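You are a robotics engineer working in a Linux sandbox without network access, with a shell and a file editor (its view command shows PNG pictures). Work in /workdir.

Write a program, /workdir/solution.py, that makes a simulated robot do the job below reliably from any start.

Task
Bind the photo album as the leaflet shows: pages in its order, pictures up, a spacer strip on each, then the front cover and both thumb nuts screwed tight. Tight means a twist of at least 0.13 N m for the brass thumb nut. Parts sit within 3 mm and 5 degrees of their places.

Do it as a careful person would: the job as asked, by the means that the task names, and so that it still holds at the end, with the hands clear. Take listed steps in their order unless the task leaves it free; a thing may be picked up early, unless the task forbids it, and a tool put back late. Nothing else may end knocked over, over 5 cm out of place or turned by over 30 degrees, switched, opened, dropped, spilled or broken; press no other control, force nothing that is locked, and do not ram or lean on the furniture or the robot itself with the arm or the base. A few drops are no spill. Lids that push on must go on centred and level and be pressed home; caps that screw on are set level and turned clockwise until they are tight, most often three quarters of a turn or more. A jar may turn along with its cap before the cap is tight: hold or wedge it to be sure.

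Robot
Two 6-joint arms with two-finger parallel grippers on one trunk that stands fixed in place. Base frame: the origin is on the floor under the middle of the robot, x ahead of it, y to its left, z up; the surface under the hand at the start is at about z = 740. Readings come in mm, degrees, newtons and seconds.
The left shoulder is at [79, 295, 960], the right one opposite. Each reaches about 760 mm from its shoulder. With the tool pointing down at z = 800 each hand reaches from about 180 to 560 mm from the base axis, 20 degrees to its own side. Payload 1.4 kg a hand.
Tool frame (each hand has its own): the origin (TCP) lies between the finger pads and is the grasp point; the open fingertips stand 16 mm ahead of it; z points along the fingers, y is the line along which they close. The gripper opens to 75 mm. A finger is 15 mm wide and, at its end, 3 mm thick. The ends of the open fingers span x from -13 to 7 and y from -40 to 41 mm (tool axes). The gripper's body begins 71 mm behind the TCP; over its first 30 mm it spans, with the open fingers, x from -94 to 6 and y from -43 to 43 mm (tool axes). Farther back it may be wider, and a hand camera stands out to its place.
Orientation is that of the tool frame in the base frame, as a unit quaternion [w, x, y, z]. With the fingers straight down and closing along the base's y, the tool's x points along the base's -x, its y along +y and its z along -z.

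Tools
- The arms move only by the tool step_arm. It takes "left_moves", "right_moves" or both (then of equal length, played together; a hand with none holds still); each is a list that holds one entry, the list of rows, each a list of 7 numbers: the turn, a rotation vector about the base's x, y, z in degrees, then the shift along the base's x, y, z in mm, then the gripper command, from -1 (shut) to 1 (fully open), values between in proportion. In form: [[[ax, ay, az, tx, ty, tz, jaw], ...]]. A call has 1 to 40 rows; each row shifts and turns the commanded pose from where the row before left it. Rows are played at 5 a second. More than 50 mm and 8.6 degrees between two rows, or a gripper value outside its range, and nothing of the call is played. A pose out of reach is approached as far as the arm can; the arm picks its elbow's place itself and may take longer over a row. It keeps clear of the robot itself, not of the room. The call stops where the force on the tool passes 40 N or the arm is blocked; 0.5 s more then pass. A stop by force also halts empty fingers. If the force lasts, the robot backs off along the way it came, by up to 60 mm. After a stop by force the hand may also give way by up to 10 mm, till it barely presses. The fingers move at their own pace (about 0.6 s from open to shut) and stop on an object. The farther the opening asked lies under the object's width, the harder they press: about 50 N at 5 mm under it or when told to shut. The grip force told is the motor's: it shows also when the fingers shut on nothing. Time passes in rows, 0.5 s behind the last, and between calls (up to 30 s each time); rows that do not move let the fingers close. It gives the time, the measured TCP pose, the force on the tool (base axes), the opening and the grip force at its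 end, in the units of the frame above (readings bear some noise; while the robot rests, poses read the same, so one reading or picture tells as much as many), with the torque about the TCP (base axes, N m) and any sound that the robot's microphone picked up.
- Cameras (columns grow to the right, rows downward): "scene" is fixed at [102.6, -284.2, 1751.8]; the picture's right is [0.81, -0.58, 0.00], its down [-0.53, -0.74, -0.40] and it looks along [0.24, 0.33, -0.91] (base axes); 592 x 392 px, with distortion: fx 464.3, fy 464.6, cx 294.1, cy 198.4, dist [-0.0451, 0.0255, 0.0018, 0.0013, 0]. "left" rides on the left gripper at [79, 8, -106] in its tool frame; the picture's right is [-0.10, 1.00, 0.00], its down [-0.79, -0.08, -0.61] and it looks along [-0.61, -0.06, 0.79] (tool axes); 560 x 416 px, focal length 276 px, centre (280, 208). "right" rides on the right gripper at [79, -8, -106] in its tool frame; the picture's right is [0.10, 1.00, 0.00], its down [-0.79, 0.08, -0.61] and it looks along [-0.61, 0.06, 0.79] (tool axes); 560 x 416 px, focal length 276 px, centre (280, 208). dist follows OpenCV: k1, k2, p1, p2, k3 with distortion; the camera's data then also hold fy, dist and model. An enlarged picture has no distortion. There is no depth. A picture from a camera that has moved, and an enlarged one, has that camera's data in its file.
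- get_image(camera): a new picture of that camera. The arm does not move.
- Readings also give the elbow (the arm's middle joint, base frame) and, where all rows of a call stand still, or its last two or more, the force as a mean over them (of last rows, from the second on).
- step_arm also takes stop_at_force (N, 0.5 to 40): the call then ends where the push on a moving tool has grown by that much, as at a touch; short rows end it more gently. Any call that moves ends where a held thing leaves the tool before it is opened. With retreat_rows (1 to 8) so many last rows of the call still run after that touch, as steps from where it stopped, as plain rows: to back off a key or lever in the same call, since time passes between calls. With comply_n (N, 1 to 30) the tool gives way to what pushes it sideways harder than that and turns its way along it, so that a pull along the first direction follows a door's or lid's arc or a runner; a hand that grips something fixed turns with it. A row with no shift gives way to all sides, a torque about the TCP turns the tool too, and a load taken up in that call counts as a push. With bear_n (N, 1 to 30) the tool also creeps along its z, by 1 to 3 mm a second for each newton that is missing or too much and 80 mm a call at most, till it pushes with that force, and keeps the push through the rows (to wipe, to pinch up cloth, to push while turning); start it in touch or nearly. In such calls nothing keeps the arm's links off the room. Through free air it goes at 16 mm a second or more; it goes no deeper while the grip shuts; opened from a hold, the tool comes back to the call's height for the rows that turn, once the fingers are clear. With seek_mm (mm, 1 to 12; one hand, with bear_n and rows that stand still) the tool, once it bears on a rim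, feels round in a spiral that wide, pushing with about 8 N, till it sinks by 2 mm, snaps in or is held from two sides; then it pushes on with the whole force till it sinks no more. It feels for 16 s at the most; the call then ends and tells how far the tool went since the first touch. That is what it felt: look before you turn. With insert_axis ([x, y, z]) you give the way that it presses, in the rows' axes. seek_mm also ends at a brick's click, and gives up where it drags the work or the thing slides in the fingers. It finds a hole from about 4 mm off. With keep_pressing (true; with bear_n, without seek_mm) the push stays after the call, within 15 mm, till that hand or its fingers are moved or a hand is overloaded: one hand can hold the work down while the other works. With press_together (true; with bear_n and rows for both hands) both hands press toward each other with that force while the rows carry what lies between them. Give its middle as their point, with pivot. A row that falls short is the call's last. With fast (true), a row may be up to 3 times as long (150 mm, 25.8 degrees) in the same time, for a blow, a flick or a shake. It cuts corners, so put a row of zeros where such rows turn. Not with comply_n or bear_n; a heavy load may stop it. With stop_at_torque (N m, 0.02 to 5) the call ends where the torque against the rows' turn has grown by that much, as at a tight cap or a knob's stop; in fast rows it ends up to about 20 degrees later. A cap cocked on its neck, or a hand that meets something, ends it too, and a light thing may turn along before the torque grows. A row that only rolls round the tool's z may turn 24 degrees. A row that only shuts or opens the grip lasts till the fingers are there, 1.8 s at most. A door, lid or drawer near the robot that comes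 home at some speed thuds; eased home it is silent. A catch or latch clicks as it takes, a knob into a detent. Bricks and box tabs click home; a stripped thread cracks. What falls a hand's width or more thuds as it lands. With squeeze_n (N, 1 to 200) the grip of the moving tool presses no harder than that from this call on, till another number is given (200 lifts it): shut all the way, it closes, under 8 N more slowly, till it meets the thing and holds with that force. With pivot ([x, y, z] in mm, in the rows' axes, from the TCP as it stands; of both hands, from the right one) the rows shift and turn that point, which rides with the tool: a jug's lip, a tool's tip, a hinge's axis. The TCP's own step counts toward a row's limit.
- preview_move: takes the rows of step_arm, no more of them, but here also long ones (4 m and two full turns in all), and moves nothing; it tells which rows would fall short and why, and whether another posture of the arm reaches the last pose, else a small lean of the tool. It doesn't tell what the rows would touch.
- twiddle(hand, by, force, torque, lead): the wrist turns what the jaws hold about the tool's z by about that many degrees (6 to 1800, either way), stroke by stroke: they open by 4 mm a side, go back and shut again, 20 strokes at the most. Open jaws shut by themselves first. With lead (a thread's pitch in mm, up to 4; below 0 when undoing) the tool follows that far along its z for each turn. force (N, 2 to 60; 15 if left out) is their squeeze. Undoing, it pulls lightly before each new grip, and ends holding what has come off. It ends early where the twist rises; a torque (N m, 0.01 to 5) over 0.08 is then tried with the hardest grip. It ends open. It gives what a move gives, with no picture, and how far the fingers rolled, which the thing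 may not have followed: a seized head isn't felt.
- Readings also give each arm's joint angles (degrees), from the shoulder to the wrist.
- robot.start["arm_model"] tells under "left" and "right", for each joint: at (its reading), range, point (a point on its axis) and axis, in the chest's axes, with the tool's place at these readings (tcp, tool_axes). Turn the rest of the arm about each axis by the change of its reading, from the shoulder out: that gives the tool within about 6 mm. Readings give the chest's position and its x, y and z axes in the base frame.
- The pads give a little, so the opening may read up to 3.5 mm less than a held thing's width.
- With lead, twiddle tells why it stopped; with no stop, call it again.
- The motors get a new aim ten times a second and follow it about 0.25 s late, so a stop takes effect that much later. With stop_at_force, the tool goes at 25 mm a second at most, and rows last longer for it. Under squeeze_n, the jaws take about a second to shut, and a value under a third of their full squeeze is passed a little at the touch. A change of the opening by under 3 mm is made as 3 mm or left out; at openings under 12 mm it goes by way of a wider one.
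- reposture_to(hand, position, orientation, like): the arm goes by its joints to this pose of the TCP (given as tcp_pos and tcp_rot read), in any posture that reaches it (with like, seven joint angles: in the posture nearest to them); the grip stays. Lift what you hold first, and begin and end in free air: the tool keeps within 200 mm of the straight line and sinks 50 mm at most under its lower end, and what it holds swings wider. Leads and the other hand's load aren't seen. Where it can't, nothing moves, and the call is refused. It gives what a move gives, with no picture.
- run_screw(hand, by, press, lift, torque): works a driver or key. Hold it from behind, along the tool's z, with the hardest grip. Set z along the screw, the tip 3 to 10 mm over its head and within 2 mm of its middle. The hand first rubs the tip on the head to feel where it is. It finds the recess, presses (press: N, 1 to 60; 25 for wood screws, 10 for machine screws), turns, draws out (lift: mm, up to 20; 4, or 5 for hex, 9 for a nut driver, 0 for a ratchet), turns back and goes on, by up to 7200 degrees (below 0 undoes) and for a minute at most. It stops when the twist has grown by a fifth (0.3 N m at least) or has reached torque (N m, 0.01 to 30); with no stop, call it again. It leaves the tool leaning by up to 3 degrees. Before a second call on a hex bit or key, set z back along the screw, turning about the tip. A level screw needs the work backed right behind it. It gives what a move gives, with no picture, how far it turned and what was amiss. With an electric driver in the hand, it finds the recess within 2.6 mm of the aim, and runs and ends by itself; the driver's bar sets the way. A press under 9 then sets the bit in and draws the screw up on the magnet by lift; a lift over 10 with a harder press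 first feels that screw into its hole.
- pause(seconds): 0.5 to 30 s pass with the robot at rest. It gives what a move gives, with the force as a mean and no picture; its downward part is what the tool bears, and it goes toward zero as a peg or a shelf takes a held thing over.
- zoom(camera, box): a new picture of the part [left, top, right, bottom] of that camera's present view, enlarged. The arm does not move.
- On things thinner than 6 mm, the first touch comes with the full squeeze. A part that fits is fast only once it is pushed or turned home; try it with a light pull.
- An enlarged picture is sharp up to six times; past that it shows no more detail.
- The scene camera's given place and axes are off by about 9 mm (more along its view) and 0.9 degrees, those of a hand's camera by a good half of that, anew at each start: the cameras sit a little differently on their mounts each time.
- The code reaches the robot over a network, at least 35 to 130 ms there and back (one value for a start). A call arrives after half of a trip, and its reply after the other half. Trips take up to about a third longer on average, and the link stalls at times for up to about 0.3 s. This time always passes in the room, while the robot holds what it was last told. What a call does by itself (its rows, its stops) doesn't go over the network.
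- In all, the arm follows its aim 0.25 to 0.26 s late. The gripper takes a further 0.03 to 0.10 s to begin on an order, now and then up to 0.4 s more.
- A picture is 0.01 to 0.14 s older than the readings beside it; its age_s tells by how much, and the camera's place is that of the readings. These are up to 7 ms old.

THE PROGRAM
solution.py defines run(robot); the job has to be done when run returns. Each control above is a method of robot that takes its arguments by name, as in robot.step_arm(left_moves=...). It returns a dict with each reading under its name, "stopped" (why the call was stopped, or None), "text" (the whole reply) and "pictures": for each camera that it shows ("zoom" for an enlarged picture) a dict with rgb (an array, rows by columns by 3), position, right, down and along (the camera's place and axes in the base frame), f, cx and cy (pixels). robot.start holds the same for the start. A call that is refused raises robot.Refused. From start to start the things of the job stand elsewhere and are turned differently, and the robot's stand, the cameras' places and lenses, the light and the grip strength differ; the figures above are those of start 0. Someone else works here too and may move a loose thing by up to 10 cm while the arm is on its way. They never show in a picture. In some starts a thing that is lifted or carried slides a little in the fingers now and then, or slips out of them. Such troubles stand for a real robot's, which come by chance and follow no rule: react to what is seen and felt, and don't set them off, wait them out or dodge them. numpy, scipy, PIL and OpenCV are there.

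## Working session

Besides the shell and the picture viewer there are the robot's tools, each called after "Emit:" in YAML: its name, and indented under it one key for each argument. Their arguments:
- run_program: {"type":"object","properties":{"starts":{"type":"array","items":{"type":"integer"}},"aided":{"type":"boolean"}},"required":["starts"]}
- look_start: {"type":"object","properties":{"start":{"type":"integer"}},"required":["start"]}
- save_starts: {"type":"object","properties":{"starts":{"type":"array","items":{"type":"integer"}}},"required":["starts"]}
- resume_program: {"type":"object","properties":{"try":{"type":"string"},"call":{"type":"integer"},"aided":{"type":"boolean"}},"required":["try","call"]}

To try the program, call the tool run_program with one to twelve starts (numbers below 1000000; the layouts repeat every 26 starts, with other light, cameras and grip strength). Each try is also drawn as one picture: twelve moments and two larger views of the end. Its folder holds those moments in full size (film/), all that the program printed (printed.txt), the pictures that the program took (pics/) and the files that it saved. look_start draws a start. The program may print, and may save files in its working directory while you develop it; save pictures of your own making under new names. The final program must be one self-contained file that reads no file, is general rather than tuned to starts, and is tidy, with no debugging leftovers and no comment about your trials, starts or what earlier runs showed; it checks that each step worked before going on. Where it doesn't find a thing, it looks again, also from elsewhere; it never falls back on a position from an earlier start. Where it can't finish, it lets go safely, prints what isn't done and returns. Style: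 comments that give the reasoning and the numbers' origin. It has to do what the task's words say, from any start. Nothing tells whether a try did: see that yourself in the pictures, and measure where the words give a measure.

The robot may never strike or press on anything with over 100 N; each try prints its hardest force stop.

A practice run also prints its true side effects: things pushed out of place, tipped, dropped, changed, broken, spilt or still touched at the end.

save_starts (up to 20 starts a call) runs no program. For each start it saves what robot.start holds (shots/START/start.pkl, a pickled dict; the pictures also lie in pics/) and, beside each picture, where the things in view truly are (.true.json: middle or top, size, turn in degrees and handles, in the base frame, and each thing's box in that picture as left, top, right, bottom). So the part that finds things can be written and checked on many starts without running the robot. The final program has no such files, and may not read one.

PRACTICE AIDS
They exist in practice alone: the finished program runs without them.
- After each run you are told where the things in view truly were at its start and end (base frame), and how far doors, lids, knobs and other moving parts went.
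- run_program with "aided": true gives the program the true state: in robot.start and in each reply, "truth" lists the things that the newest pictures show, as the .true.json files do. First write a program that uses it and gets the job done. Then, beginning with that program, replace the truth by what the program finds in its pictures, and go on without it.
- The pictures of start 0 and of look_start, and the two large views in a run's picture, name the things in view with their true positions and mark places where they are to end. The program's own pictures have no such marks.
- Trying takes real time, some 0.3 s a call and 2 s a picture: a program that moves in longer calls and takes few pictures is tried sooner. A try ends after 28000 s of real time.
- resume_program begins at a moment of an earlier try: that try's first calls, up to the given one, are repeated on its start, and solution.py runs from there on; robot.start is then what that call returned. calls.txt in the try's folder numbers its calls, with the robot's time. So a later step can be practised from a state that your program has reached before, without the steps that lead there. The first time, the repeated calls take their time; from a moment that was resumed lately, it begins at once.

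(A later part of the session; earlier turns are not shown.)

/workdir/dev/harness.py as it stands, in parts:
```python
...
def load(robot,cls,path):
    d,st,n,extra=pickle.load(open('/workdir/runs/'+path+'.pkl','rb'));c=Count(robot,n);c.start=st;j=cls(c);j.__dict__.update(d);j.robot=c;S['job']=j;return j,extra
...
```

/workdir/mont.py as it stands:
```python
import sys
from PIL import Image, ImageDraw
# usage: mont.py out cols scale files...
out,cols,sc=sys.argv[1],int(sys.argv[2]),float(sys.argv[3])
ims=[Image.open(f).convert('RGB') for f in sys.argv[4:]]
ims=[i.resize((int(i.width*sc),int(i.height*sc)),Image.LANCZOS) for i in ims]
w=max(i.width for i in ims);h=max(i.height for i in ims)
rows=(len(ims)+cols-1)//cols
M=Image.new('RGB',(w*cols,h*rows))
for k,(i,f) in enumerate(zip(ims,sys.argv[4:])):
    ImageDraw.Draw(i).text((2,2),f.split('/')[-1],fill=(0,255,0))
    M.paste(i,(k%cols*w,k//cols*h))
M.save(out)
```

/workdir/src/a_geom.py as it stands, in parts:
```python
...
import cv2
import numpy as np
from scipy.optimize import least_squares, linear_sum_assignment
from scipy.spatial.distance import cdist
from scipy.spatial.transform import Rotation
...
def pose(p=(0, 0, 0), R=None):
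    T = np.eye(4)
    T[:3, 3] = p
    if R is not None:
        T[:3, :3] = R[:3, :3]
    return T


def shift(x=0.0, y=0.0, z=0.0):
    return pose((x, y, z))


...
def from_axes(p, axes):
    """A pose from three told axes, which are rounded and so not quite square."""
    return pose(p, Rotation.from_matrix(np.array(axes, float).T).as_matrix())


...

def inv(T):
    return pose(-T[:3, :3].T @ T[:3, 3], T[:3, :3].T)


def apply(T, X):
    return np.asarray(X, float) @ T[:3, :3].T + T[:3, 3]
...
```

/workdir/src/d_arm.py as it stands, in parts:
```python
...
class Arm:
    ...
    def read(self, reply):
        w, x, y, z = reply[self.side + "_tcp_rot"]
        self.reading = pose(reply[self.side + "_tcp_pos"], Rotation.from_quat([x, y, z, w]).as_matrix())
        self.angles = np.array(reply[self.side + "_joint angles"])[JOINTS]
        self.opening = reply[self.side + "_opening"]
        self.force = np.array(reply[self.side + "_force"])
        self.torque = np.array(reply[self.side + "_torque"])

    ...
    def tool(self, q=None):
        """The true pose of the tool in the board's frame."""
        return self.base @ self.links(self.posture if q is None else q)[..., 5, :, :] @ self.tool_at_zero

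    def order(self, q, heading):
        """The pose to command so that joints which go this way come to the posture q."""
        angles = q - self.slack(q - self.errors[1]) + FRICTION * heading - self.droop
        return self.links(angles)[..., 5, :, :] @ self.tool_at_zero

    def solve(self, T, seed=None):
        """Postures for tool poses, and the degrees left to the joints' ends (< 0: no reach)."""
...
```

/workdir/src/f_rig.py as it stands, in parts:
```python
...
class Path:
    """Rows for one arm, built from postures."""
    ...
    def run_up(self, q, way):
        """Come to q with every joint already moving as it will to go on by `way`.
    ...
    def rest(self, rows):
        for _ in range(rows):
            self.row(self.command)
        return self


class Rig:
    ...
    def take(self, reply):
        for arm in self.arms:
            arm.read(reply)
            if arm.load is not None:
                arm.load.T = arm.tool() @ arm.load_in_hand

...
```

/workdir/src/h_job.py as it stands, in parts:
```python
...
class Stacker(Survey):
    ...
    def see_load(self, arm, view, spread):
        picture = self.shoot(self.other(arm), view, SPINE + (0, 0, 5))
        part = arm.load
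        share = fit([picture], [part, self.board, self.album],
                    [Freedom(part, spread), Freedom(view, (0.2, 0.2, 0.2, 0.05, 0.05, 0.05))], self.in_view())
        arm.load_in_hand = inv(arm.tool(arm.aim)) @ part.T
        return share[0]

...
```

Emit:
run_program:
  starts: [4]
  aided: true

```text
start 4: the program ran to its end; ended at 101 s after 65 calls; force stops 0; side effects: album pink is still touched; picture: runs/012_start4/film.png
truly, at the start (base frame, mm): pink album page middle [530.0, -216.0, 826.0], turned 90.0 degrees; brown spacer strip middle [505.0, 300.0, 760.0], turned -90.0 degrees; yellow album page middle [380.0, -146.0, 826.0], turned 90.0 degrees; brown spacer strip middle [505.0, 240.0, 760.0], turned -90.0 degrees; green album page middle [530.0, -286.0, 826.0], turned 90.0 degrees; brown spacer strip middle [505.0, 180.0, 760.0], turned -90.0 degrees; orange album page middle [530.0, -146.0, 826.0], turned 90.0 degrees; brown spacer strip middle [370.0, 305.0, 760.0], turned -90.0 degrees; purple album page middle [380.0, -216.0, 826.0], turned 90.0 degrees; brown spacer strip middle [370.0, 250.0, 760.0], turned -90.0 degrees; album front cover middle [380.0, -290.0, 826.0], turned -48.0 degrees; brass thumb nut middle [355.0, 185.0, 752.0], turned 90.0 degrees; brass thumb nut middle [373.0, 125.0, 752.0], turned 110.0 degrees; album back cover middle [485.0, 45.0, 802.0], turned -90.0 degrees; bookbinding project board middle [455.0, 0.0, 762.0], turned -90.0 degrees; keepsake box middle [465.0, -735.0, 755.0], turned -90.0 degrees
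truly, at the end (base frame, mm): pink album page middle [486.0, 52.0, 818.0], turned -90.0 degrees; brown spacer strip middle [505.0, 300.0, 760.0], turned -90.0 degrees; yellow album page middle [380.0, -146.0, 826.0], turned 90.0 degrees; brown spacer strip middle [505.0, 240.0, 760.0], turned -90.0 degrees; green album page middle [530.0, -286.0, 826.0], turned 90.0 degrees; brown spacer strip middle [505.0, 180.0, 760.0], turned -90.0 degrees; orange album page middle [530.0, -146.0, 826.0], turned 90.0 degrees; purple album page middle [380.0, -216.0, 826.0], turned 90.0 degrees; brown spacer strip middle [370.0, 250.0, 760.0], turned -90.0 degrees; album front cover middle [380.0, -290.0, 826.0], turned -19.0 degrees; brass thumb nut middle [355.0, 185.0, 752.0], turned 90.0 degrees; brass thumb nut middle [373.0, 125.0, 752.0], turned 110.0 degrees; album back cover middle [485.0, 45.0, 802.0], turned -90.0 degrees; bookbinding project board middle [455.0, 0.0, 762.0], turned -90.0 degrees; photo album leaflet middle [799.0, 33.0, 873.0], turned -89.0 degrees
[[ 4.61  1.02  1.67]
 [ 4.81  0.74  0.42]
 [ 4.67 -0.32  0.89]
 [ 4.72  0.35  1.76]
 [ 4.52  0.44 -0.38]
 [ 4.01 -0.18 -0.26]] [[2.07 0.64 1.45 2.55 1.12 3.16]
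 [1.75 1.92 0.23 1.28 2.14 1.96]
 [0.61 2.05 1.37 2.02 1.72 2.  ]
 [1.51 0.98 1.61 2.63 0.76 2.98]
 [1.9  2.78 0.75 0.54 2.89 1.18]
 [1.42 2.89 1.16 1.05 2.8  0.9 ]]
orange page [0.77] [ 0.16  0.14 -0.06 -1.58 -0.01  0.1 ]
pink page [0.8] [-0.14  0.12  0.02 -1.56 -0.03  0.06]
green page [0.86] [ 0.4   0.1   0.01 -1.43 -0.   -0.01]
yellow page [0.97] [-0.32  0.16 -0.05 -1.29 -0.01  0.33]
purple page [0.84] [-0.26  0.02  0.03 -1.37 -0.04  0.15]
front cover [0.89] [-0.89 -0.06 -0.07  1.37 -0.05 -0.38]
6 [-2.33  0.19  2.04  0.23 -0.25  0.51 -0.51 -1.12  0.69 -1.69 -1.13  1.01 -0.   -0.07  0.01 -0.04  0.02  0.01 -7.01 -2.49 -6.6   0.15 -0.03 -0.01]
6 [-3.16  4.25  4.86 -0.17 -0.17  0.15  0.15 -1.09  0.7  -3.21  0.01 -3.22 -0.   -0.03 -0.01 -0.15 -0.07 -0.02  1.89 -1.6  -3.14  0.28 -0.45 -0.21]
SNAP stock 25
opening 4.2
opening 4.2
SNAP held 30
first 0.7880184331797235 [ 4.6  -1.09 -1.54 -0.48  1.31 -0.68]
  miss [ 1.2  -0.61 -1.74  0.01  0.12  0.07] 0.88
  miss [-2.05 -0.12 -0.54 -0.36 -0.09 -0.27] 0.91
  miss [-0.19  1.83 -2.01  0.03  0.25  0.26] 0.9
  miss [ 0.17  0.3   1.39  0.03 -0.17  0.09] 0.78
SNAP hover 43
[ 0.09  0.39  4.18  0.12 -0.17  0.14] [-0.8  0.5 -0.4]
[ 0.49  0.49  2.96  0.28 -0.24  0.09] [ 0.1 -0.1  2.3]
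[-0.21  0.18 -0.96  0.46 -0.08  0.03] [0.7 0.5 1.3]
[-0.7   0.44 -2.67  0.46  0.09  0.21] [ 0.1 -0.1  1.2]
[-1.31  1.36 -3.44  0.65 -0.16  0.18] [ 0.  -0.1  2.1]
[('pink a', [485.0, 54.0, 847.0], -90.0, 29, [809.0, 885.0])]
[('pink a', [486.0, 53.0, 843.0], -90.0, 27, [807.0, 879.0])]
[('pink a', [485.0, 52.0, 834.0], -90.0, 24, [801.0, 868.0])]
[('pink a', [486.0, 52.0, 818.0], -90.0, 24, [785.0, 851.0])]
```

```bash
cd /workdir/runs/012_start4 && tail -14 fits.txt | cut -c1-200; ls o | tail -16 | tr '\n' ' '; python3 ../../mont.py ../../v/a.png 2 0.85 o/0027*a.jpg o/0033*a.jpg o/0043* ; 
```

```text
27 20 ['board', 'back cover'] [0.96 0.67] [ 2.51  0.56 -1.8   0.08 -0.25 -0.38]
27 21 ['pink page'] [0.89] [-0.61 -0.01 -0.01  0.43 -0.01 -0.07]
32 22 ['board', 'back cover'] [0.97 0.86] [0.59 0.38 0.61 0.29 0.1  0.2 ]
33 23 ['board', 'back cover'] [0.97 0.8 ] [ 0.27  0.07  0.01 -0.04  0.03 -0.01] [-0.05 -0.23  0.    0.    0.    0.07]
35 24 ['pink page', 'board', 'back cover'] [0.79 0.88 0.49] [ 4.6  -1.09 -1.54 -0.48  1.31 -0.68] [ 0.11 -0.09  0.01 -0.03 -0.03  0.  ]
37 25 ['pink page', 'board', 'back cover'] [0.88 0.89 0.55] [-0.09  0.63  0.21  0.07 -0.01  0.12] [ 0.13 -0.01  0.07 -0.01 -0.03  0.01]
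39 26 ['pink page', 'board', 'back cover'] [0.91 0.93 0.66] [-1.46  1.3   2.19 -0.05 -0.07 -0.07] [ 0.04 -0.04  0.02 -0.01 -0.   -0.  ]
41 27 ['pink page', 'board', 'back cover'] [0.9  0.89 0.62] [1.21 0.89 2.54 0.08 0.04 0.07] [ 0.05 -0.03  0.04 -0.01 -0.01  0.  ]
43 28 ['pink page', 'board', 'back cover'] [0.78 0.79 0.64] [ 0.94 -0.71  3.87  0.02 -0.11 -0.  ] [ 0.1  -0.02  0.03 -0.   -0.02  0.01]
45 29 ['pink page', 'board', 'back cover'] [0.83 0.89 0.54] [ 1.24 -1.36  2.52  0.22 -0.1  -0.06] [ 0.01  0.02  0.04 -0.   -0.   -0.  ]
47 30 ['pink page', 'board', 'back cover'] [0.89 0.79 0.59] [ 1.44 -1.51  3.19  0.21 -0.16 -0.12] [ 0.04 -0.01  0.05 -0.01 -0.01 -0.  ]
49 31 ['pink page', 'board', 'back cover'] [0.89 0.88 0.53] [ 0.04 -0.98  1.39  0.22  0.07 -0.03] [-0.01  0.06  0.01  0.    0.01 -0.01]
51 32 ['pink page', 'board', 'back cover'] [0.71 0.78 0.65] [ 0.81 -1.23  1.79  0.05  0.08  0.12] [ 0.01  0.    0.02 -0.01 -0.   -0.01]
53 33 ['pink page', 'board', 'back cover'] [0.   0.45 0.27] [-0.67 -0.43 -0.31  0.07 -0.08 -0.08] [ 0.01 -0.04  0.12 -0.02 -0.   -0.01]
0025_19b.jpg 0027_20a.jpg 0027_21a.jpg 0032_22a.jpg 0033_23a.jpg 0033_23b.jpg 0035_24a.jpg 0037_25a.jpg 0039_26a.jpg 0041_27a.jpg 0043_28a.jpg 0045_29a.jpg 0047_30a.jpg 0049_31a.jpg 0051_32a.jpg 0053_33a.jpg 
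```

View /workdir/v/a.png

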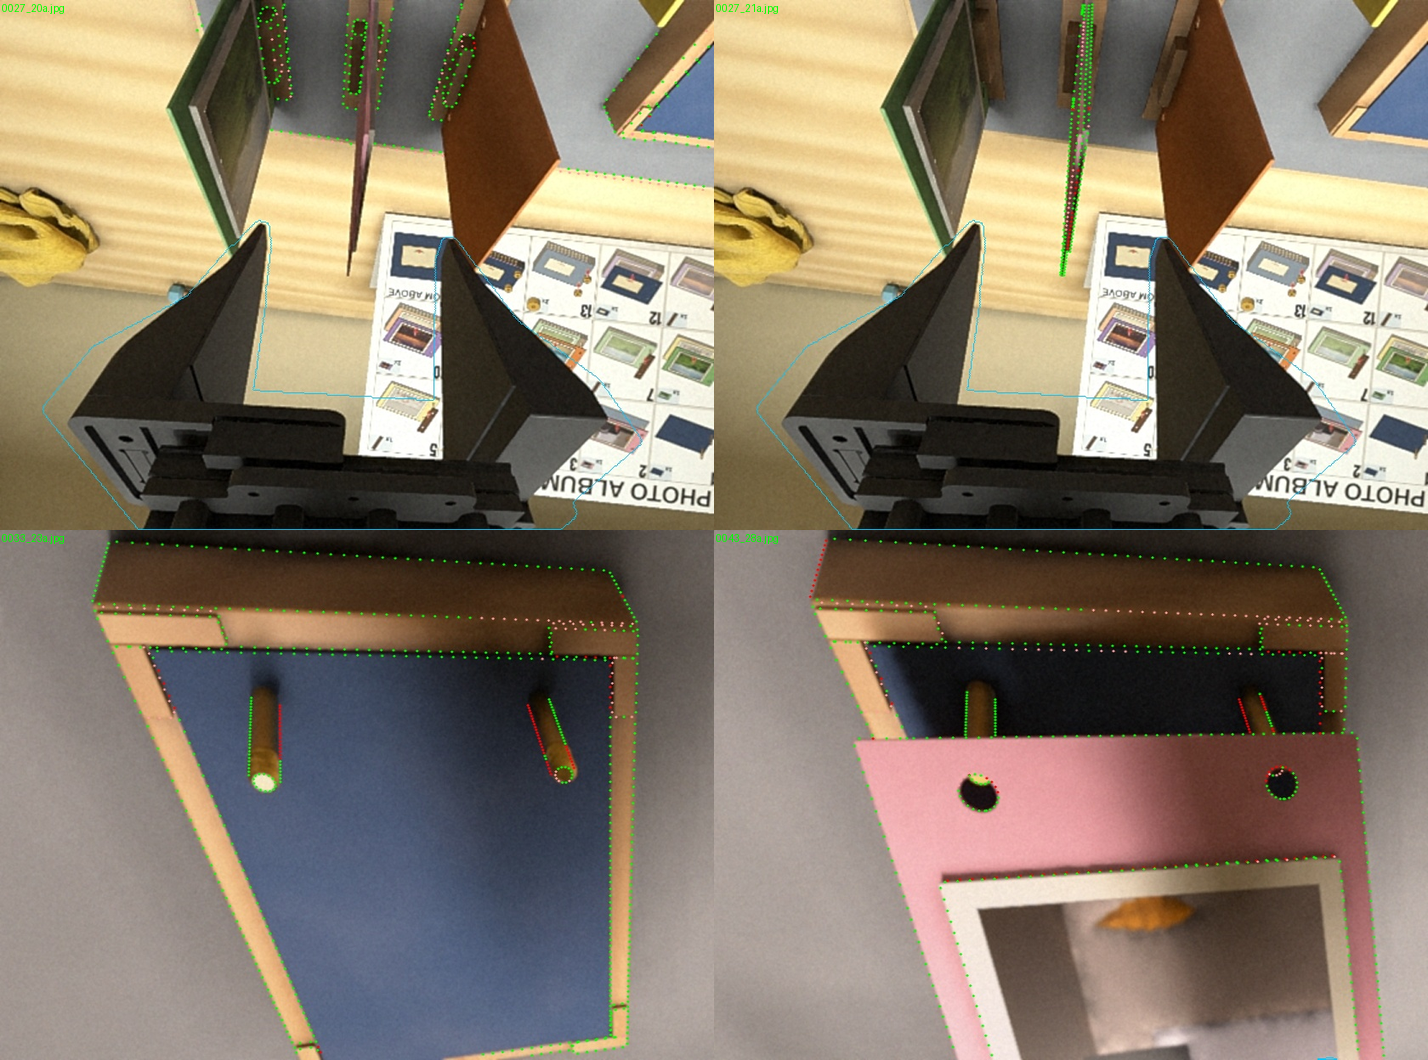

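```bash
cd /workdir && cat > solution.py <<'E'
import sys; sys.path.insert(0,'/workdir/dev')
from harness import *
def run(robot):
    j,x=load(robot,Stacker,'012_start4/hover');view,hook=x['view'],x['hook'];a=j.right
    T=shift(z=4)@a.tool(a.aim);q=a.solve(T,a.aim)[0];H=a.load_in_hand
    print(q,a.solve(shift(z=12)@T,q)[0]-q)
    def rep(tag,q):
        a.load_in_hand=H;a.load.T=a.tool(q)@H;j.see_load(a,view,(2,2,2,.5,.5,.5))
        print(tag,gap(a.load.T,a.tool(q)@H)[:3],'enc',gap(a.tool()@H,a.tool(q)@H)[:3],a.posture-q,a.heading)
    for k in range(5):
        j.do(Path(a).run_up(q,DESCENT));rep('same',q)
    j.do(Path(a).rest(10));rep('wait',q)
    for d in((1,0,0),(2,0,0),(0,1,0),(0,-1,1),(-2,0,0)):
        q2=a.solve(pose(d)@T,q)[0];j.do(Path(a).run_up(q2,DESCENT));rep(str(d),q2)
    h=a.heading
    for d in((0,0,0),(1,0,0),(2,0,0),(0,1,0),(0,-1,1),(-2,0,0)):
        q2=a.solve(pose(d)@T,q)[0];c=q2-a.solve(pose(d)@shift(z=30)@T,q)[0];j.do(Path(a).to(q2-h*np.maximum(abs(c),3),20).rest(1).to(q2,7,h).rest(1));rep('long'+str(d),q2)
E
```

```text
(no output)
```

Emit:
resume_program:
  try: "012_start4"
  call: 43

```text
start 4: the program ran to its end; ended at 134 s after 34 calls; force stops 0; side effects: album pink is still touched; picture: runs/013_start4/film.png
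truly, at the start (base frame, mm): pink album page middle [530.0, -216.0, 826.0], turned 90.0 degrees; brown spacer strip middle [505.0, 300.0, 760.0], turned -90.0 degrees; yellow album page middle [380.0, -146.0, 826.0], turned 90.0 degrees; brown spacer strip middle [505.0, 240.0, 760.0], turned -90.0 degrees; green album page middle [530.0, -286.0, 826.0], turned 90.0 degrees; brown spacer strip middle [505.0, 180.0, 760.0], turned -90.0 degrees; orange album page middle [530.0, -146.0, 826.0], turned 90.0 degrees; brown spacer strip middle [370.0, 305.0, 760.0], turned -90.0 degrees; purple album page middle [380.0, -216.0, 826.0], turned 90.0 degrees; brown spacer strip middle [370.0, 250.0, 760.0], turned -90.0 degrees; album front cover middle [380.0, -290.0, 826.0], turned -48.0 degrees; brass thumb nut middle [355.0, 185.0, 752.0], turned 90.0 degrees; brass thumb nut middle [373.0, 125.0, 752.0], turned 110.0 degrees; album back cover middle [485.0, 45.0, 802.0], turned -90.0 degrees; bookbinding project board middle [455.0, 0.0, 762.0], turned -90.0 degrees; keepsake box middle [465.0, -735.0, 755.0], turned -90.0 degrees
truly, at the end (base frame, mm): pink album page middle [484.0, 52.0, 868.0], turned -90.0 degrees; brown spacer strip middle [505.0, 300.0, 760.0], turned -90.0 degrees; yellow album page middle [380.0, -146.0, 826.0], turned 90.0 degrees; brown spacer strip middle [505.0, 240.0, 760.0], turned -90.0 degrees; green album page middle [530.0, -286.0, 826.0], turned 90.0 degrees; brown spacer strip middle [505.0, 180.0, 760.0], turned -90.0 degrees; orange album page middle [530.0, -146.0, 826.0], turned 90.0 degrees; brown spacer strip middle [370.0, 305.0, 760.0], turned -90.0 degrees; purple album page middle [380.0, -216.0, 826.0], turned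 90.0 degrees; brown spacer strip middle [370.0, 250.0, 760.0], turned -90.0 degrees; album front cover middle [380.0, -290.0, 826.0], turned -24.0 degrees; brass thumb nut middle [355.0, 185.0, 752.0], turned 90.0 degrees; brass thumb nut middle [373.0, 125.0, 752.0], turned 110.0 degrees; album back cover middle [485.0, 45.0, 802.0], turned -90.0 degrees; bookbinding project board middle [455.0, 0.0, 762.0], turned -90.0 degrees; photo album leaflet middle [799.0, 33.0, 873.0], turned -89.0 degrees
[ 21.82  33.09 110.26 -18.31  51.63  53.63] [-0.01 -1.63 -0.7   2.33 -0.01 -0.01]
same [1.32 0.36 1.73] enc [-0.15  1.65 -1.32] [ 0.15  0.4  -0.31 -0.06 -0.05  0.02] [ 1  1  1 -1  1  1]
same [-0.52 -1.    0.32] enc [-1.42  0.35 -2.41] [ 0.15  0.1   0.39 -0.46  0.15 -0.08] [ 1  1  1 -1  1  1]
same [ 1.5  -2.23  0.93] enc [-0.06 -0.82 -2.44] [-0.05  0.2   0.29 -0.46  0.05 -0.08] [ 1  1  1 -1  1  1]
same [ 1.14 -2.41  0.65] enc [-0.12 -1.22 -2.69] [-0.15  0.3   0.19 -0.36 -0.15 -0.18] [ 1  1  1 -1  1  1]
same [ 1.68 -2.01  1.32] enc [ 0.35  0.06 -1.86] [-0.05  0.4  -0.11 -0.26 -0.15 -0.08] [ 1  1  1 -1  1  1]
wait [ 1.35 -1.42  0.9 ] enc [ 0.35  0.06 -1.86] [-0.05  0.4  -0.11 -0.26 -0.15 -0.08] [ 1  1  1 -1  1  1]
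(1, 0, 0) [ 0.33 -1.54 -0.09] enc [-0.68 -0.75 -3.4 ] [-0.    0.24  0.27 -0.31  0.09 -0.14] [ 1  1  1 -1  1  1]
(2, 0, 0) [ 0.01 -0.83  0.51] enc [-1.12 -0.52 -2.73] [ 0.05  0.09  0.45 -0.45  0.13 -0.11] [ 1  1  1 -1  1  1]
(0, 1, 0) [-0.05  0.33 -0.15] enc [-0.52 -0.46 -1.66] [ 0.02  0.04  0.28 -0.23  0.15  0.13] [ 1  1  1 -1  1  1]
(0, -1, 1) [ 0. -0.  0.] enc [-0.8  -0.96 -1.23] [-0.02 -0.1   0.35 -0.18  0.06 -0.29] [ 1  1  1 -1  1  1]
(-2, 0, 0) [0. 0. 0.] enc [-0.83 -0.73 -3.09] [ 0.05  0.11  0.33 -0.17  0.27  0.15] [ 1  1  1 -1  1  1]
long(0, 0, 0) [0. 0. 0.] enc [ 0.8   0.12 -3.85] [ 0.15  0.4  -0.11 -0.06  0.45 -0.08] [ 1  1  1 -1  1  1]
long(1, 0, 0) [0. 0. 0.] enc [-0.38 -0.58 -2.33] [-0.1   0.34 -0.13  0.09 -0.21 -0.14] [ 1  1  1 -1  1  1]
long(2, 0, 0) [0. 0. 0.] enc [ 1.27  0.54 -1.65] [ 0.05  0.39 -0.25 -0.15  0.13  0.09] [ 1  1  1 -1  1  1]
long(0, 1, 0) [0. 0. 0.] enc [-0.01 -1.07 -2.82] [-0.08  0.24  0.28 -0.43  0.05 -0.07] [ 1  1  1 -1  1  1]
long(0, -1, 1) [0. 0. 0.] enc [ 0.12  0.39 -2.31] [ 0.08  0.3   0.25 -0.68  0.16  0.21] [ 1  1  1 -1  1  1]
long(-2, 0, 0) [0. 0. 0.] enc [ 0.24 -0.67 -1.41] [-0.05  0.11  0.23 -0.37  0.07  0.05] [ 1  1  1 -1  1  1]
```

```bash
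cd /workdir && python3 - <<'E'
s=open('src/a_geom.py').read()
s=s.replace('''def inv(T):
    return pose(-T[:3, :3].T @ T[:3, 3], T[:3, :3].T)


''','').replace("import numpy as np\n","import numpy as np\nfrom numpy.linalg import inv\n")
open('src/a_geom.py','w').write(s)
s=open('solution.py').read()
s=s.replace("    T=shift(z=4)","    print(np.linalg.det(view.T),np.linalg.det(a.load_in_hand));view.T=from_axes(view.T[:3,3],view.T[:3,:3].T);a.load_in_hand=from_axes(a.load_in_hand[:3,3],a.load_in_hand[:3,:3].T)\n    T=shift(z=4)")
s=s[:s.index("    for k in range(5)")]+'''    for k in range(5):
        j.do(Path(a).run_up(q,DESCENT));rep('same',q);rep(' again',q);j.take(j.robot.pause(seconds=2));rep(' wait',q)
    h=a.heading
    for k in range(6):
        j.do(Path(a).to(q-h*[1.5,2.5,2,2.5,2,2],20).rest(1).to(q,2.5,h).rest(3));rep('slow',q)
'''
open('solution.py','w').write(s)
E
ls runs/007_start4 runs/008_start4; cat runs/007_start4/solution.py 2>/dev/null | head -30
```

```text
runs/007_start4:
calls.txt
film
film.png
pics
printed.txt
solution.py

runs/008_start4:
calls.txt
film
film.png
log.pkl
pics
printed.txt
solution.py
import sys; sys.path.insert(0,'/workdir/dev')
from base import *
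def run(robot):
    d=Dev(robot);h='left';K=Kin(robot.start,h);rng=np.random.default_rng(0)
    d.go(h,[470,130,885],DOWN,still=2)
    qc=K.ik(*d.cmd[h],d.q(h))[0];LOG={}
    def play(Q,tag):
        rows=[]
        for q in Q:
            p,R=K.fk(q);p0,R0=d.cmd[h];rows.append([*map(float,vr(R@R0.T)),*map(float,p-p0),1]);d.cmd[h]=(p,R)
        d.last=robot.step_arm(left_moves=[rows]);q=K.ik(*d.read(h),d.q(h))[0]
        LOG.setdefault(tag,[]).append(np.r_[Q[-1]-qc,q-qc,d.q(h)-qc,d.read(h)[0],d.cmd[h][0],d.last['left_force'],d.last['left_torque'],Q[0]-qc]);return q
    for k in range(8):play([qc],'zero')
    for k in range(50):play([qc+(k if k<20 else 40-k)*.1*np.array([.5,1,-1,1,1,1])],'ramp')
    for k in range(8):play([qc+a*np.array([.6,1,-1,1,1,1]) for a in [np.sin(i*np.pi/2)*2*(1-i/16) for i in range(17)]],'dither')
    for k in range(8):play([qc+a*np.array([.6,1,-1,1,1,1]) for a in [-1,-2,-2,-1,0]],'back')
    for k in range(8):play([qc+a*np.array([.6,1,1,1,1,1]) for a in [(-1)**i*2*(1-i/12) for i in range(13)]],'dither2')
    pickle.dump(LOG,open('log.pkl','wb'))
```

Emit:
resume_program:
  try: "012_start4"
  call: 43

```text
start 4: the program ran to its end; ended at 144 s after 37 calls; force stops 0; side effects: album pink is still touched; picture: runs/014_start4/film.png
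truly, at the start (base frame, mm): pink album page middle [530.0, -216.0, 826.0], turned 90.0 degrees; brown spacer strip middle [505.0, 300.0, 760.0], turned -90.0 degrees; yellow album page middle [380.0, -146.0, 826.0], turned 90.0 degrees; brown spacer strip middle [505.0, 240.0, 760.0], turned -90.0 degrees; green album page middle [530.0, -286.0, 826.0], turned 90.0 degrees; brown spacer strip middle [505.0, 180.0, 760.0], turned -90.0 degrees; orange album page middle [530.0, -146.0, 826.0], turned 90.0 degrees; brown spacer strip middle [370.0, 305.0, 760.0], turned -90.0 degrees; purple album page middle [380.0, -216.0, 826.0], turned 90.0 degrees; brown spacer strip middle [370.0, 250.0, 760.0], turned -90.0 degrees; album front cover middle [380.0, -290.0, 826.0], turned -48.0 degrees; brass thumb nut middle [355.0, 185.0, 752.0], turned 90.0 degrees; brass thumb nut middle [373.0, 125.0, 752.0], turned 110.0 degrees; album back cover middle [485.0, 45.0, 802.0], turned -90.0 degrees; bookbinding project board middle [455.0, 0.0, 762.0], turned -90.0 degrees; keepsake box middle [465.0, -735.0, 755.0], turned -90.0 degrees
truly, at the end (base frame, mm): pink album page middle [485.0, 53.0, 868.0], turned -90.0 degrees; brown spacer strip middle [505.0, 300.0, 760.0], turned -90.0 degrees; yellow album page middle [380.0, -146.0, 826.0], turned 90.0 degrees; brown spacer strip middle [505.0, 240.0, 760.0], turned -90.0 degrees; green album page middle [530.0, -286.0, 826.0], turned 90.0 degrees; brown spacer strip middle [505.0, 180.0, 760.0], turned -90.0 degrees; orange album page middle [530.0, -146.0, 826.0], turned 90.0 degrees; purple album page middle [380.0, -216.0, 826.0], turned 90.0 degrees; brown spacer strip middle [370.0, 250.0, 760.0], turned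 -90.0 degrees; album front cover middle [380.0, -290.0, 826.0], turned -24.0 degrees; brass thumb nut middle [355.0, 185.0, 752.0], turned 90.0 degrees; brass thumb nut middle [373.0, 125.0, 752.0], turned 110.0 degrees; album back cover middle [485.0, 45.0, 802.0], turned -90.0 degrees; bookbinding project board middle [455.0, 0.0, 762.0], turned -90.0 degrees; photo album leaflet middle [799.0, 33.0, 873.0], turned -89.0 degrees
1.000000007109917 0.9999999084801108
[ 21.82  33.09 110.26 -18.31  51.63  53.63] [-0.01 -1.63 -0.7   2.33 -0.01 -0.01]
same [1.32 0.37 1.74] enc [-0.15  1.65 -1.32] [ 0.15  0.4  -0.31 -0.06 -0.05  0.02] [ 1  1  1 -1  1  1]
 again [1.24 0.48 1.72] enc [-0.15  1.65 -1.32] [ 0.15  0.4  -0.31 -0.06 -0.05  0.02] [ 1  1  1 -1  1  1]
 wait [1.09 0.49 1.47] enc [-0.15  1.65 -1.32] [ 0.15  0.4  -0.31 -0.06 -0.05  0.02] [ 1  1  1 -1  1  1]
same [-0.66 -1.35 -2.01] enc [-1.52 -0.23 -5.04] [ 0.15  0.3   0.69 -0.86  0.35  0.22] [ 1  1  1 -1  1  1]
 again [-0.73 -1.32 -2.01] enc [-1.52 -0.23 -5.04] [ 0.15  0.3   0.69 -0.86  0.35  0.22] [ 1  1  1 -1  1  1]
 wait [-1.02 -1.18 -2.14] enc [-1.52 -0.23 -5.04] [ 0.15  0.3   0.69 -0.86  0.35  0.22] [ 1  1  1 -1  1  1]
same [ 1.41 -1.35  1.38] enc [-0.14  0.32 -1.56] [ 0.05  0.2   0.39 -0.86  0.05  0.12] [ 1  1  1 -1  1  1]
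 again [ 1.34 -1.29  1.36] enc [-0.14  0.32 -1.56] [ 0.05  0.2   0.39 -0.86  0.05  0.12] [ 1  1  1 -1  1  1]
 wait [ 1.27 -1.24  1.21] enc [ 0.27  0.12 -1.78] [ 0.05  0.2   0.39 -0.86  0.15  0.12] [ 1  1  1 -1  1  1]
same [ 0.23 -2.02 -0.26] enc [-1.05 -0.69 -3.82] [-0.05  0.4   0.09 -0.16 -0.15 -0.38] [ 1  1  1 -1  1  1]
 again [ 0.17 -1.97 -0.26] enc [-1.05 -0.69 -3.82] [-0.05  0.4   0.09 -0.16 -0.15 -0.38] [ 1  1  1 -1  1  1]
 wait [-0.02 -1.89 -0.36] enc [-1.61 -0.92 -4.48] [-0.05  0.4   0.19 -0.16 -0.15 -0.38] [ 1  1  1 -1  1  1]
same [ 0.83 -1.09  0.86] enc [-0.32 -0.13 -3.05] [ 0.05  0.3   0.19 -0.36  0.15  0.12] [ 1  1  1 -1  1  1]
 again [ 0.74 -1.03  0.84] enc [-0.32 -0.13 -3.05] [ 0.05  0.3   0.19 -0.36  0.15  0.12] [ 1  1  1 -1  1  1]
 wait [ 0.64 -1.05  0.68] enc [-0.32 -0.13 -3.05] [ 0.05  0.3   0.19 -0.36  0.15  0.12] [ 1  1  1 -1  1  1]
slow [ 1.16 -0.99  3.45] enc [0.29 0.42 0.81] [-0.05  0.1  -0.01 -0.36 -0.25 -0.08] [ 1  1  1 -1  1  1]
slow [ 0.99 -1.86  1.59] enc [ 0.25 -0.71 -1.47] [-0.15  0.3  -0.11 -0.06 -0.25 -0.18] [ 1  1  1 -1  1  1]
slow [ 0.85 -1.04  3.73] enc [-0.41  0.52  0.98] [ 0.05 -0.1  -0.01  0.04 -0.05  0.02] [ 1  1  1 -1  1  1]
slow [ 0.13 -0.74  3.75] enc [-1.13  0.61  0.24] [ 0.15 -0.2   0.39 -0.36  0.15  0.12] [ 1  1  1 -1  1  1]
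slow [ 1.96 -1.05  2.76] enc [ 0.64  0.44 -0.59] [ 0.15 -0.   -0.01 -0.06  0.35 -0.08] [ 1  1  1 -1  1  1]
slow [ 1.03 -0.87  2.45] enc [-0.03  0.25 -0.56] [ 0.15 -0.1   0.09  0.04  0.35  0.02] [ 1  1  1 -1  1  1]
```

```bash
cd /workdir && cat > solution.py <<'E'
import sys; sys.path.insert(0,'/workdir/dev')
from harness import *
def run(robot):
    j,x=load(robot,Stacker,'012_start4/hover');view,hook=x['view'],x['hook'];a=j.right
    T=shift(z=6)@a.tool(a.aim);q=a.solve(T,a.aim)[0];H=a.load_in_hand;h=a.heading;b=q-h*[1.2,2.2,1.6,2.5,1.5,1.5];LOG={}
    def dither():
        p=Path(a)
        for i in range(13):p.to(q+np.sin(i*np.pi/2)*(1-i/12)*(b-q)*.6,99,0*h)
        return p.rest(2)
    V=dict(one=lambda:Path(a).to(b,20).rest(2).to(q,99,h).rest(2),p7=lambda:Path(a).to(b,20).rest(2).to(q,7,h).rest(2),p1=lambda:Path(a).to(b,20).rest(2).to(q,1,h).rest(2),dither=dither,
      tiny=lambda:Path(a).to(q+np.random.randn(6)*.01,99,0*h).rest(2))
    for k,f in V.items():
        D=[]
        for i in range(10):
            j.do(f());a.load.T=a.tool(q)@H;j.see_load(a,view,(2,2,2,1,1,1))
            D.append(np.r_[gap(a.load.T,a.tool(q)@H),a.posture-q,a.solve(a.load.T@inv(H),q)[0]-q,a.force,a.torque,gap(a.reading,a.command)])
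        D=LOG[k]=np.array(D);s=np.diff(D,axis=0).std(0)/1.41;print(k,s[:6],'enc',s[6:12],'vis',s[12:18],'F',s[18:24],'rd',s[24:])
    pickle.dump((LOG,q,a),open('log.pkl','wb'))
E
```

```text
(no output)
```

Emit:
resume_program:
  try: "012_start4"
  call: 43

```text
start 4: the program ran to its end; ended at 270 s after 100 calls; force stops 0; side effects: album pink is still touched; picture: runs/015_start4/film.png
truly, at the start (base frame, mm): pink album page middle [530.0, -216.0, 826.0], turned 90.0 degrees; brown spacer strip middle [505.0, 300.0, 760.0], turned -90.0 degrees; yellow album page middle [380.0, -146.0, 826.0], turned 90.0 degrees; brown spacer strip middle [505.0, 240.0, 760.0], turned -90.0 degrees; green album page middle [530.0, -286.0, 826.0], turned 90.0 degrees; brown spacer strip middle [505.0, 180.0, 760.0], turned -90.0 degrees; orange album page middle [530.0, -146.0, 826.0], turned 90.0 degrees; brown spacer strip middle [370.0, 305.0, 760.0], turned -90.0 degrees; purple album page middle [380.0, -216.0, 826.0], turned 90.0 degrees; brown spacer strip middle [370.0, 250.0, 760.0], turned -90.0 degrees; album front cover middle [380.0, -290.0, 826.0], turned -48.0 degrees; brass thumb nut middle [355.0, 185.0, 752.0], turned 90.0 degrees; brass thumb nut middle [373.0, 125.0, 752.0], turned 110.0 degrees; album back cover middle [485.0, 45.0, 802.0], turned -90.0 degrees; bookbinding project board middle [455.0, 0.0, 762.0], turned -90.0 degrees; keepsake box middle [465.0, -735.0, 755.0], turned -90.0 degrees
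truly, at the end (base frame, mm): pink album page middle [481.0, 47.0, 873.0], turned -91.0 degrees; brown spacer strip middle [505.0, 300.0, 760.0], turned -90.0 degrees; yellow album page middle [380.0, -146.0, 826.0], turned 90.0 degrees; brown spacer strip middle [505.0, 240.0, 760.0], turned -90.0 degrees; green album page middle [530.0, -286.0, 826.0], turned 90.0 degrees; brown spacer strip middle [505.0, 180.0, 760.0], turned -90.0 degrees; orange album page middle [530.0, -146.0, 826.0], turned 90.0 degrees; purple album page middle [380.0, -216.0, 826.0], turned 90.0 degrees; brown spacer strip middle [370.0, 250.0, 760.0], turned -90.0 degrees; album front cover middle [380.0, -290.0, 826.0], turned -24.0 degrees; brass thumb nut middle [355.0, 185.0, 752.0], turned 90.0 degrees; brass thumb nut middle [373.0, 125.0, 752.0], turned 110.0 degrees; album back cover middle [485.0, 45.0, 802.0], turned -90.0 degrees; bookbinding project board middle [455.0, 0.0, 762.0], turned -90.0 degrees; photo album leaflet middle [799.0, 33.0, 873.0], turned -89.0 degrees
one [1.39 0.82 1.91 0.22 0.17 0.21] enc [0.13 0.29 0.38 0.41 0.2  0.17] vis [0.21 0.43 0.37 0.54 0.47 0.11] F [0.36 0.68 0.56 0.02 0.03 0.02] rd [1.3  0.92 1.82 0.21 0.26 0.13]
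p7 [0.81 0.93 1.03 0.24 0.13 0.11] enc [0.11 0.21 0.18 0.34 0.21 0.18] vis [0.14 0.31 0.19 0.56 0.29 0.2 ] F [0.63 0.48 0.44 0.02 0.03 0.02] rd [0.55 0.93 1.24 0.14 0.16 0.12]
p1 [0.37 1.51 1.18 0.15 0.09 0.12] enc [0.06 0.14 0.11 0.17 0.18 0.17] vis [0.23 0.21 0.17 0.17 0.3  0.1 ] F [0.67 0.7  0.51 0.02 0.03 0.01] rd [0.25 0.44 0.63 0.08 0.17 0.18]
dither [1.8  5.47 4.23 0.21 0.21 0.16] enc [0.04 0.06 0.11 0.32 0.06 0.08] vis [0.79 0.76 0.47 0.6  0.83 0.47] F [0.95 0.51 0.5  0.03 0.02 0.02] rd [1.28 0.5  1.38 0.15 0.39 0.06]
tiny [0.09 2.69 1.7  0.12 0.05 0.06] enc [0.   0.   0.02 0.   0.   0.  ] vis [0.4  0.33 0.22 0.19 0.43 0.21] F [0.25 0.74 0.64 0.02 0.02 0.01] rd [0.13 0.13 0.2  0.01 0.03 0.01]
```

```bash
cd /workdir/dev && cat > t.py <<'E'
from lib import *
L,q,a=pickle.load(open('../runs/015_start4/log.pkl','rb'))
for k in ('p7','p1','dither'):
    print(k);print(L[k][:7][:,[0,1,2,6,7,8,9,10,11,18,19,20,24,25,26,27,28,29]].round(1))
print(L['tiny'][:,:3].T)
E
python3 t.py; cd ../runs/015_start4; python3 ../../mont.py ../../v/a.png 2 0.7 $(ls o/*a.jpg | tail -4)
```

```text
p7
[[ 1.3 -0.7  2.4  0.1 -0.   0.1 -0.1  0.4  0.   0.2 -0.3  1.1  1.  -0.2  5.9 -0.1 -0.3 -0.1]
 [-0.3 -3.   1.4 -0.2 -0.   0.5 -0.4 -0.2 -0.1  0.3 -0.4  0.3  0.1 -2.6  4.6  0.2 -0.2  0.1]
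 [ 0.7 -1.4  0.3  0.   0.2  0.7 -1.1  0.3  0.3  0.2 -0.5  1.   0.5 -1.7  3.1  0.1 -0.4 -0.3]
 [ 1.5 -1.2  1.9  0.1 -0.   0.3 -0.4  0.5  0.   1.2 -0.5  0.9  0.9 -0.7  5.2 -0.2 -0.5 -0.2]
 [ 1.3 -1.5  2.2  0.1 -0.1  0.2 -0.1  0.4 -0.1  0.6  0.1  0.6  0.9 -1.1  5.5 -0.1 -0.4 -0.2]
 [ 0.7  0.2 -0.1  0.2  0.5  0.3 -0.8  0.4  0.3 -0.1 -0.4 -0.2  0.8  0.5  2.8  0.1 -0.2 -0. ]
 [ 0.7 -0.8  1.2  0.2 -0.   0.5 -0.5  0.6  0.1 -0.4  0.4  0.1  0.4 -0.2  4.5 -0.2 -0.5 -0.2]]
p1
[[ 1.3 -1.1  1.6  0.1  0.2  0.5 -0.9  0.4  0.5 -0.5 -0.1  0.1  1.  -0.9  4.2  0.1 -0.2 -0.4]
 [ 1.5 -2.8  2.5  0.  -0.3  0.8 -0.7  0.6  0.  -0.9 -0.8  1.5  0.7 -2.5  5.1 -0.1 -0.6 -0.4]
 [ 0.5 -2.7  3.7 -0.1 -0.5  0.8 -0.5  0.4  0.2  0.2 -0.7  1.2  0.1 -2.5  6.4  0.  -0.4 -0.4]
 [-0.1 -3.5  3.2 -0.2 -0.4  1.2 -1.   0.1 -0.1 -0.1  0.1  0.5 -0.4 -3.5  5.4  0.1 -0.7 -0.2]
 [-0.9 -4.9  3.3 -0.4 -0.6  1.6 -1.1  0.1  0.1 -1.3 -0.6  0.5 -1.2 -5.   5.3  0.2 -0.4 -0.3]
 [-0.5 -4.9  4.1 -0.3 -1.   1.7 -1.   0.5  0.2  0.6 -0.8  1.2 -1.1 -5.   6.6  0.1 -0.5 -0.6]
 [-1.5 -5.5  3.7 -0.4 -0.9  1.9 -1.1  0.2  0.   0.6  0.8  0.7 -2.  -5.8  6.   0.1 -0.4 -0.4]]
dither
[[-3.6  4.7 -2.9 -0.7 -1.5  2.7 -1.5 -0.   0.3 -0.5  0.  -0.2 -5.7 -8.4 -0.2 -0.   0.6 -0.9]
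 [-1.4 -7.4  5.9 -0.7 -1.4  2.4 -1.5  0.1  0.2 -0.4 -0.1 -0.7 -4.  -7.9  1.   0.1  0.2 -1. ]
 [-4.4 -2.4 -0.9 -0.7 -1.5  2.6 -0.9 -0.   0.1 -0.8 -0.6 -0.8 -6.3 -9.1 -1.2 -0.2  0.9 -0.9]
 [-1.9 -6.7  6.7 -0.6 -1.5  2.4 -1.6 -0.   0.2  0.8  0.2  0.4 -4.2 -7.7  1.9  0.1  0.2 -0.9]
 [-4.7 -5.6  5.8 -0.6 -1.6  2.5 -1.3 -0.   0.1  0.5  0.6  0.4 -5.8 -7.6  1.  -0.1  0.4 -0.8]
 [-3.9 -1.6  0.2 -0.6 -1.6  2.6 -1.1  0.2  0.3 -1.2  0.9 -0.7 -6.4 -8.1 -0.3 -0.2  0.7 -0.9]
 [ 0.5  5.9  0.8 -0.6 -1.7  2.5 -1.9  0.1  0.2  1.4  0.1  0.3 -3.1 -7.7  3.4  0.1 -0.3 -1. ]]
[[-3.63 -3.56 -3.59 -3.48 -3.49 -3.46 -3.42 -3.45 -3.42 -3.76]
 [ 4.92  4.79  4.76  4.78  4.96  5.03  5.15  5.1   5.06 -6.97]
 [-2.1  -2.05 -1.97 -1.95 -2.01 -1.97 -1.96 -1.98 -1.98  5.66]]
```

View /workdir/v/a.png

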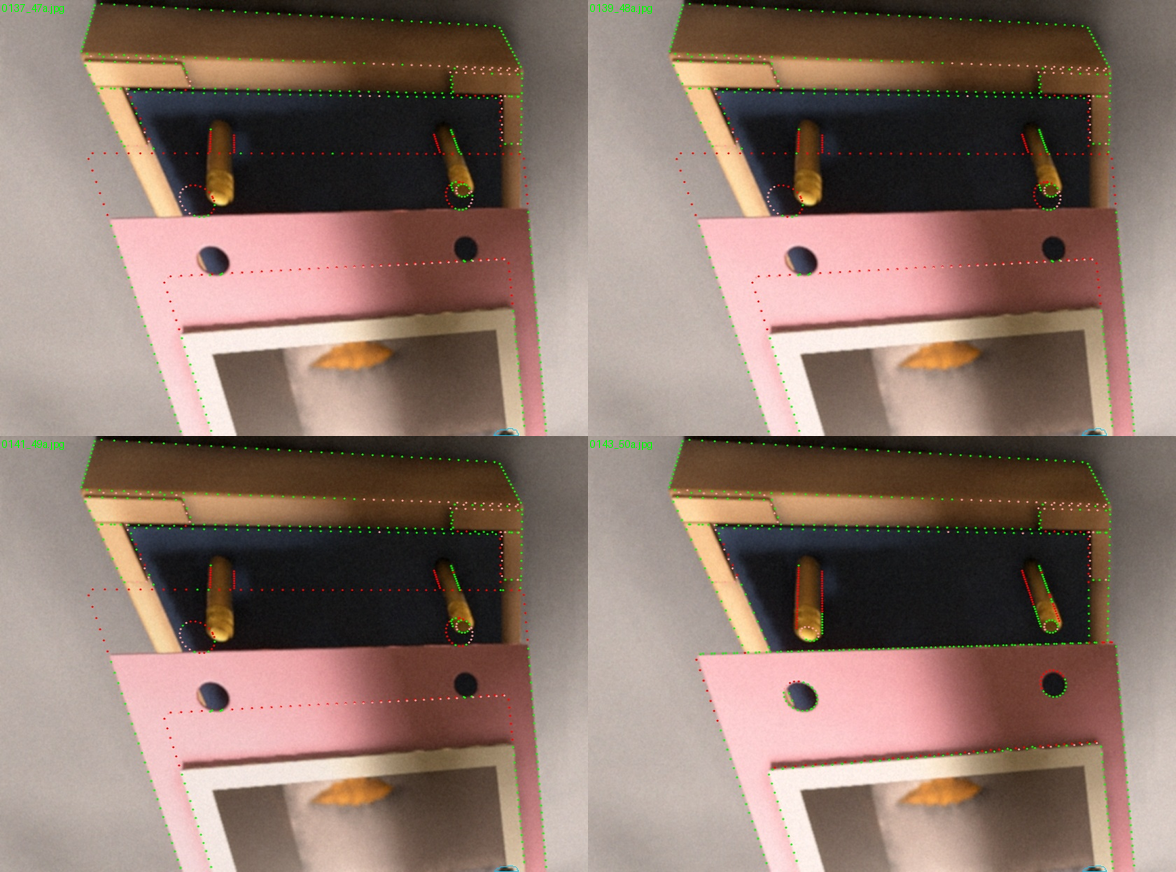

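```bash
cd /workdir/dev && cat > t.py <<'E'
from lib import *
L,q,a=pickle.load(open('../runs/015_start4/log.pkl','rb'));h=np.array([1,1,1,-1,1,1]);b=q-h*[1.2,2.2,1.6,2.5,1.5,1.5]
a.aim=q;a.heading=h;a.command=a.order(q,h)
for k,pace in(('one',99),('p7',7),('p1',1)):
    R=np.array(Path(a).to(b,20).rest(2).to(q,pace,h).rest(2).rows)[:,:6]
    print(k,len(R),R[-4],'round .1',(R.round(1)-R).sum(0),'.01',(R.round(2)-R).sum(0),'obs',np.roll(np.polyfit(np.arange(10),L[k][:,24:],1)[0],3))
print(L['one'][:,24:].round(1).T)
E
python3 t.py; tail -3 ../runs/015_start4/calls.txt
```

```text
one 7 [0. 0. 0. 0. 0. 0.] round .1 [ 0.   0.  -0.1 -0.   0.   0. ] .01 [ 0.    0.   -0.01 -0.    0.   -0.  ] obs [-0.02 -0.   -0.02 -0.19 -0.18 -0.  ]
p7 10 [-0.2   0.53 -0.18 -1.81  1.45 -5.69] round .1 [ 0.  -0.1 -0.2  0.  -0.   0. ] .01 [ 0.    0.   -0.01  0.    0.    0.01] obs [-0.01  0.01 -0.02 -0.01  0.21 -0.2 ]
p1 31 [-0.03  0.08 -0.03 -0.3   0.22 -0.91] round .1 [ 0.7  0.3  0.6 -0.4 -0.8  0.3] .01 [ 0.02 -0.01 -0.06  0.01 -0.01 -0.  ] obs [-0.    0.   -0.03 -0.56 -0.78  0.15]
[[ 5.1  1.6  3.   3.3  5.6  4.9  2.7  1.4  1.1  3.1]
 [ 0.5  1.   0.3 -1.   0.4 -2.2 -2.8 -1.1 -0.7  0.1]
 [10.   8.   7.9  4.   6.   4.6  2.4  7.3  9.5  9.8]
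 [ 0.1  0.3  0.  -0.2  0.4 -0.1 -0.   0.   0.   0. ]
 [-0.8 -0.6 -0.9 -0.5 -0.9 -0.6 -0.2 -0.9 -0.7 -0.9]
 [-0.1  0.1 -0.1 -0.2 -0.1 -0.  -0.  -0.4 -0.2 -0.1]]
141 268.2 s zoom
142 269.7 s step_arm
143 269.8 s zoom
```

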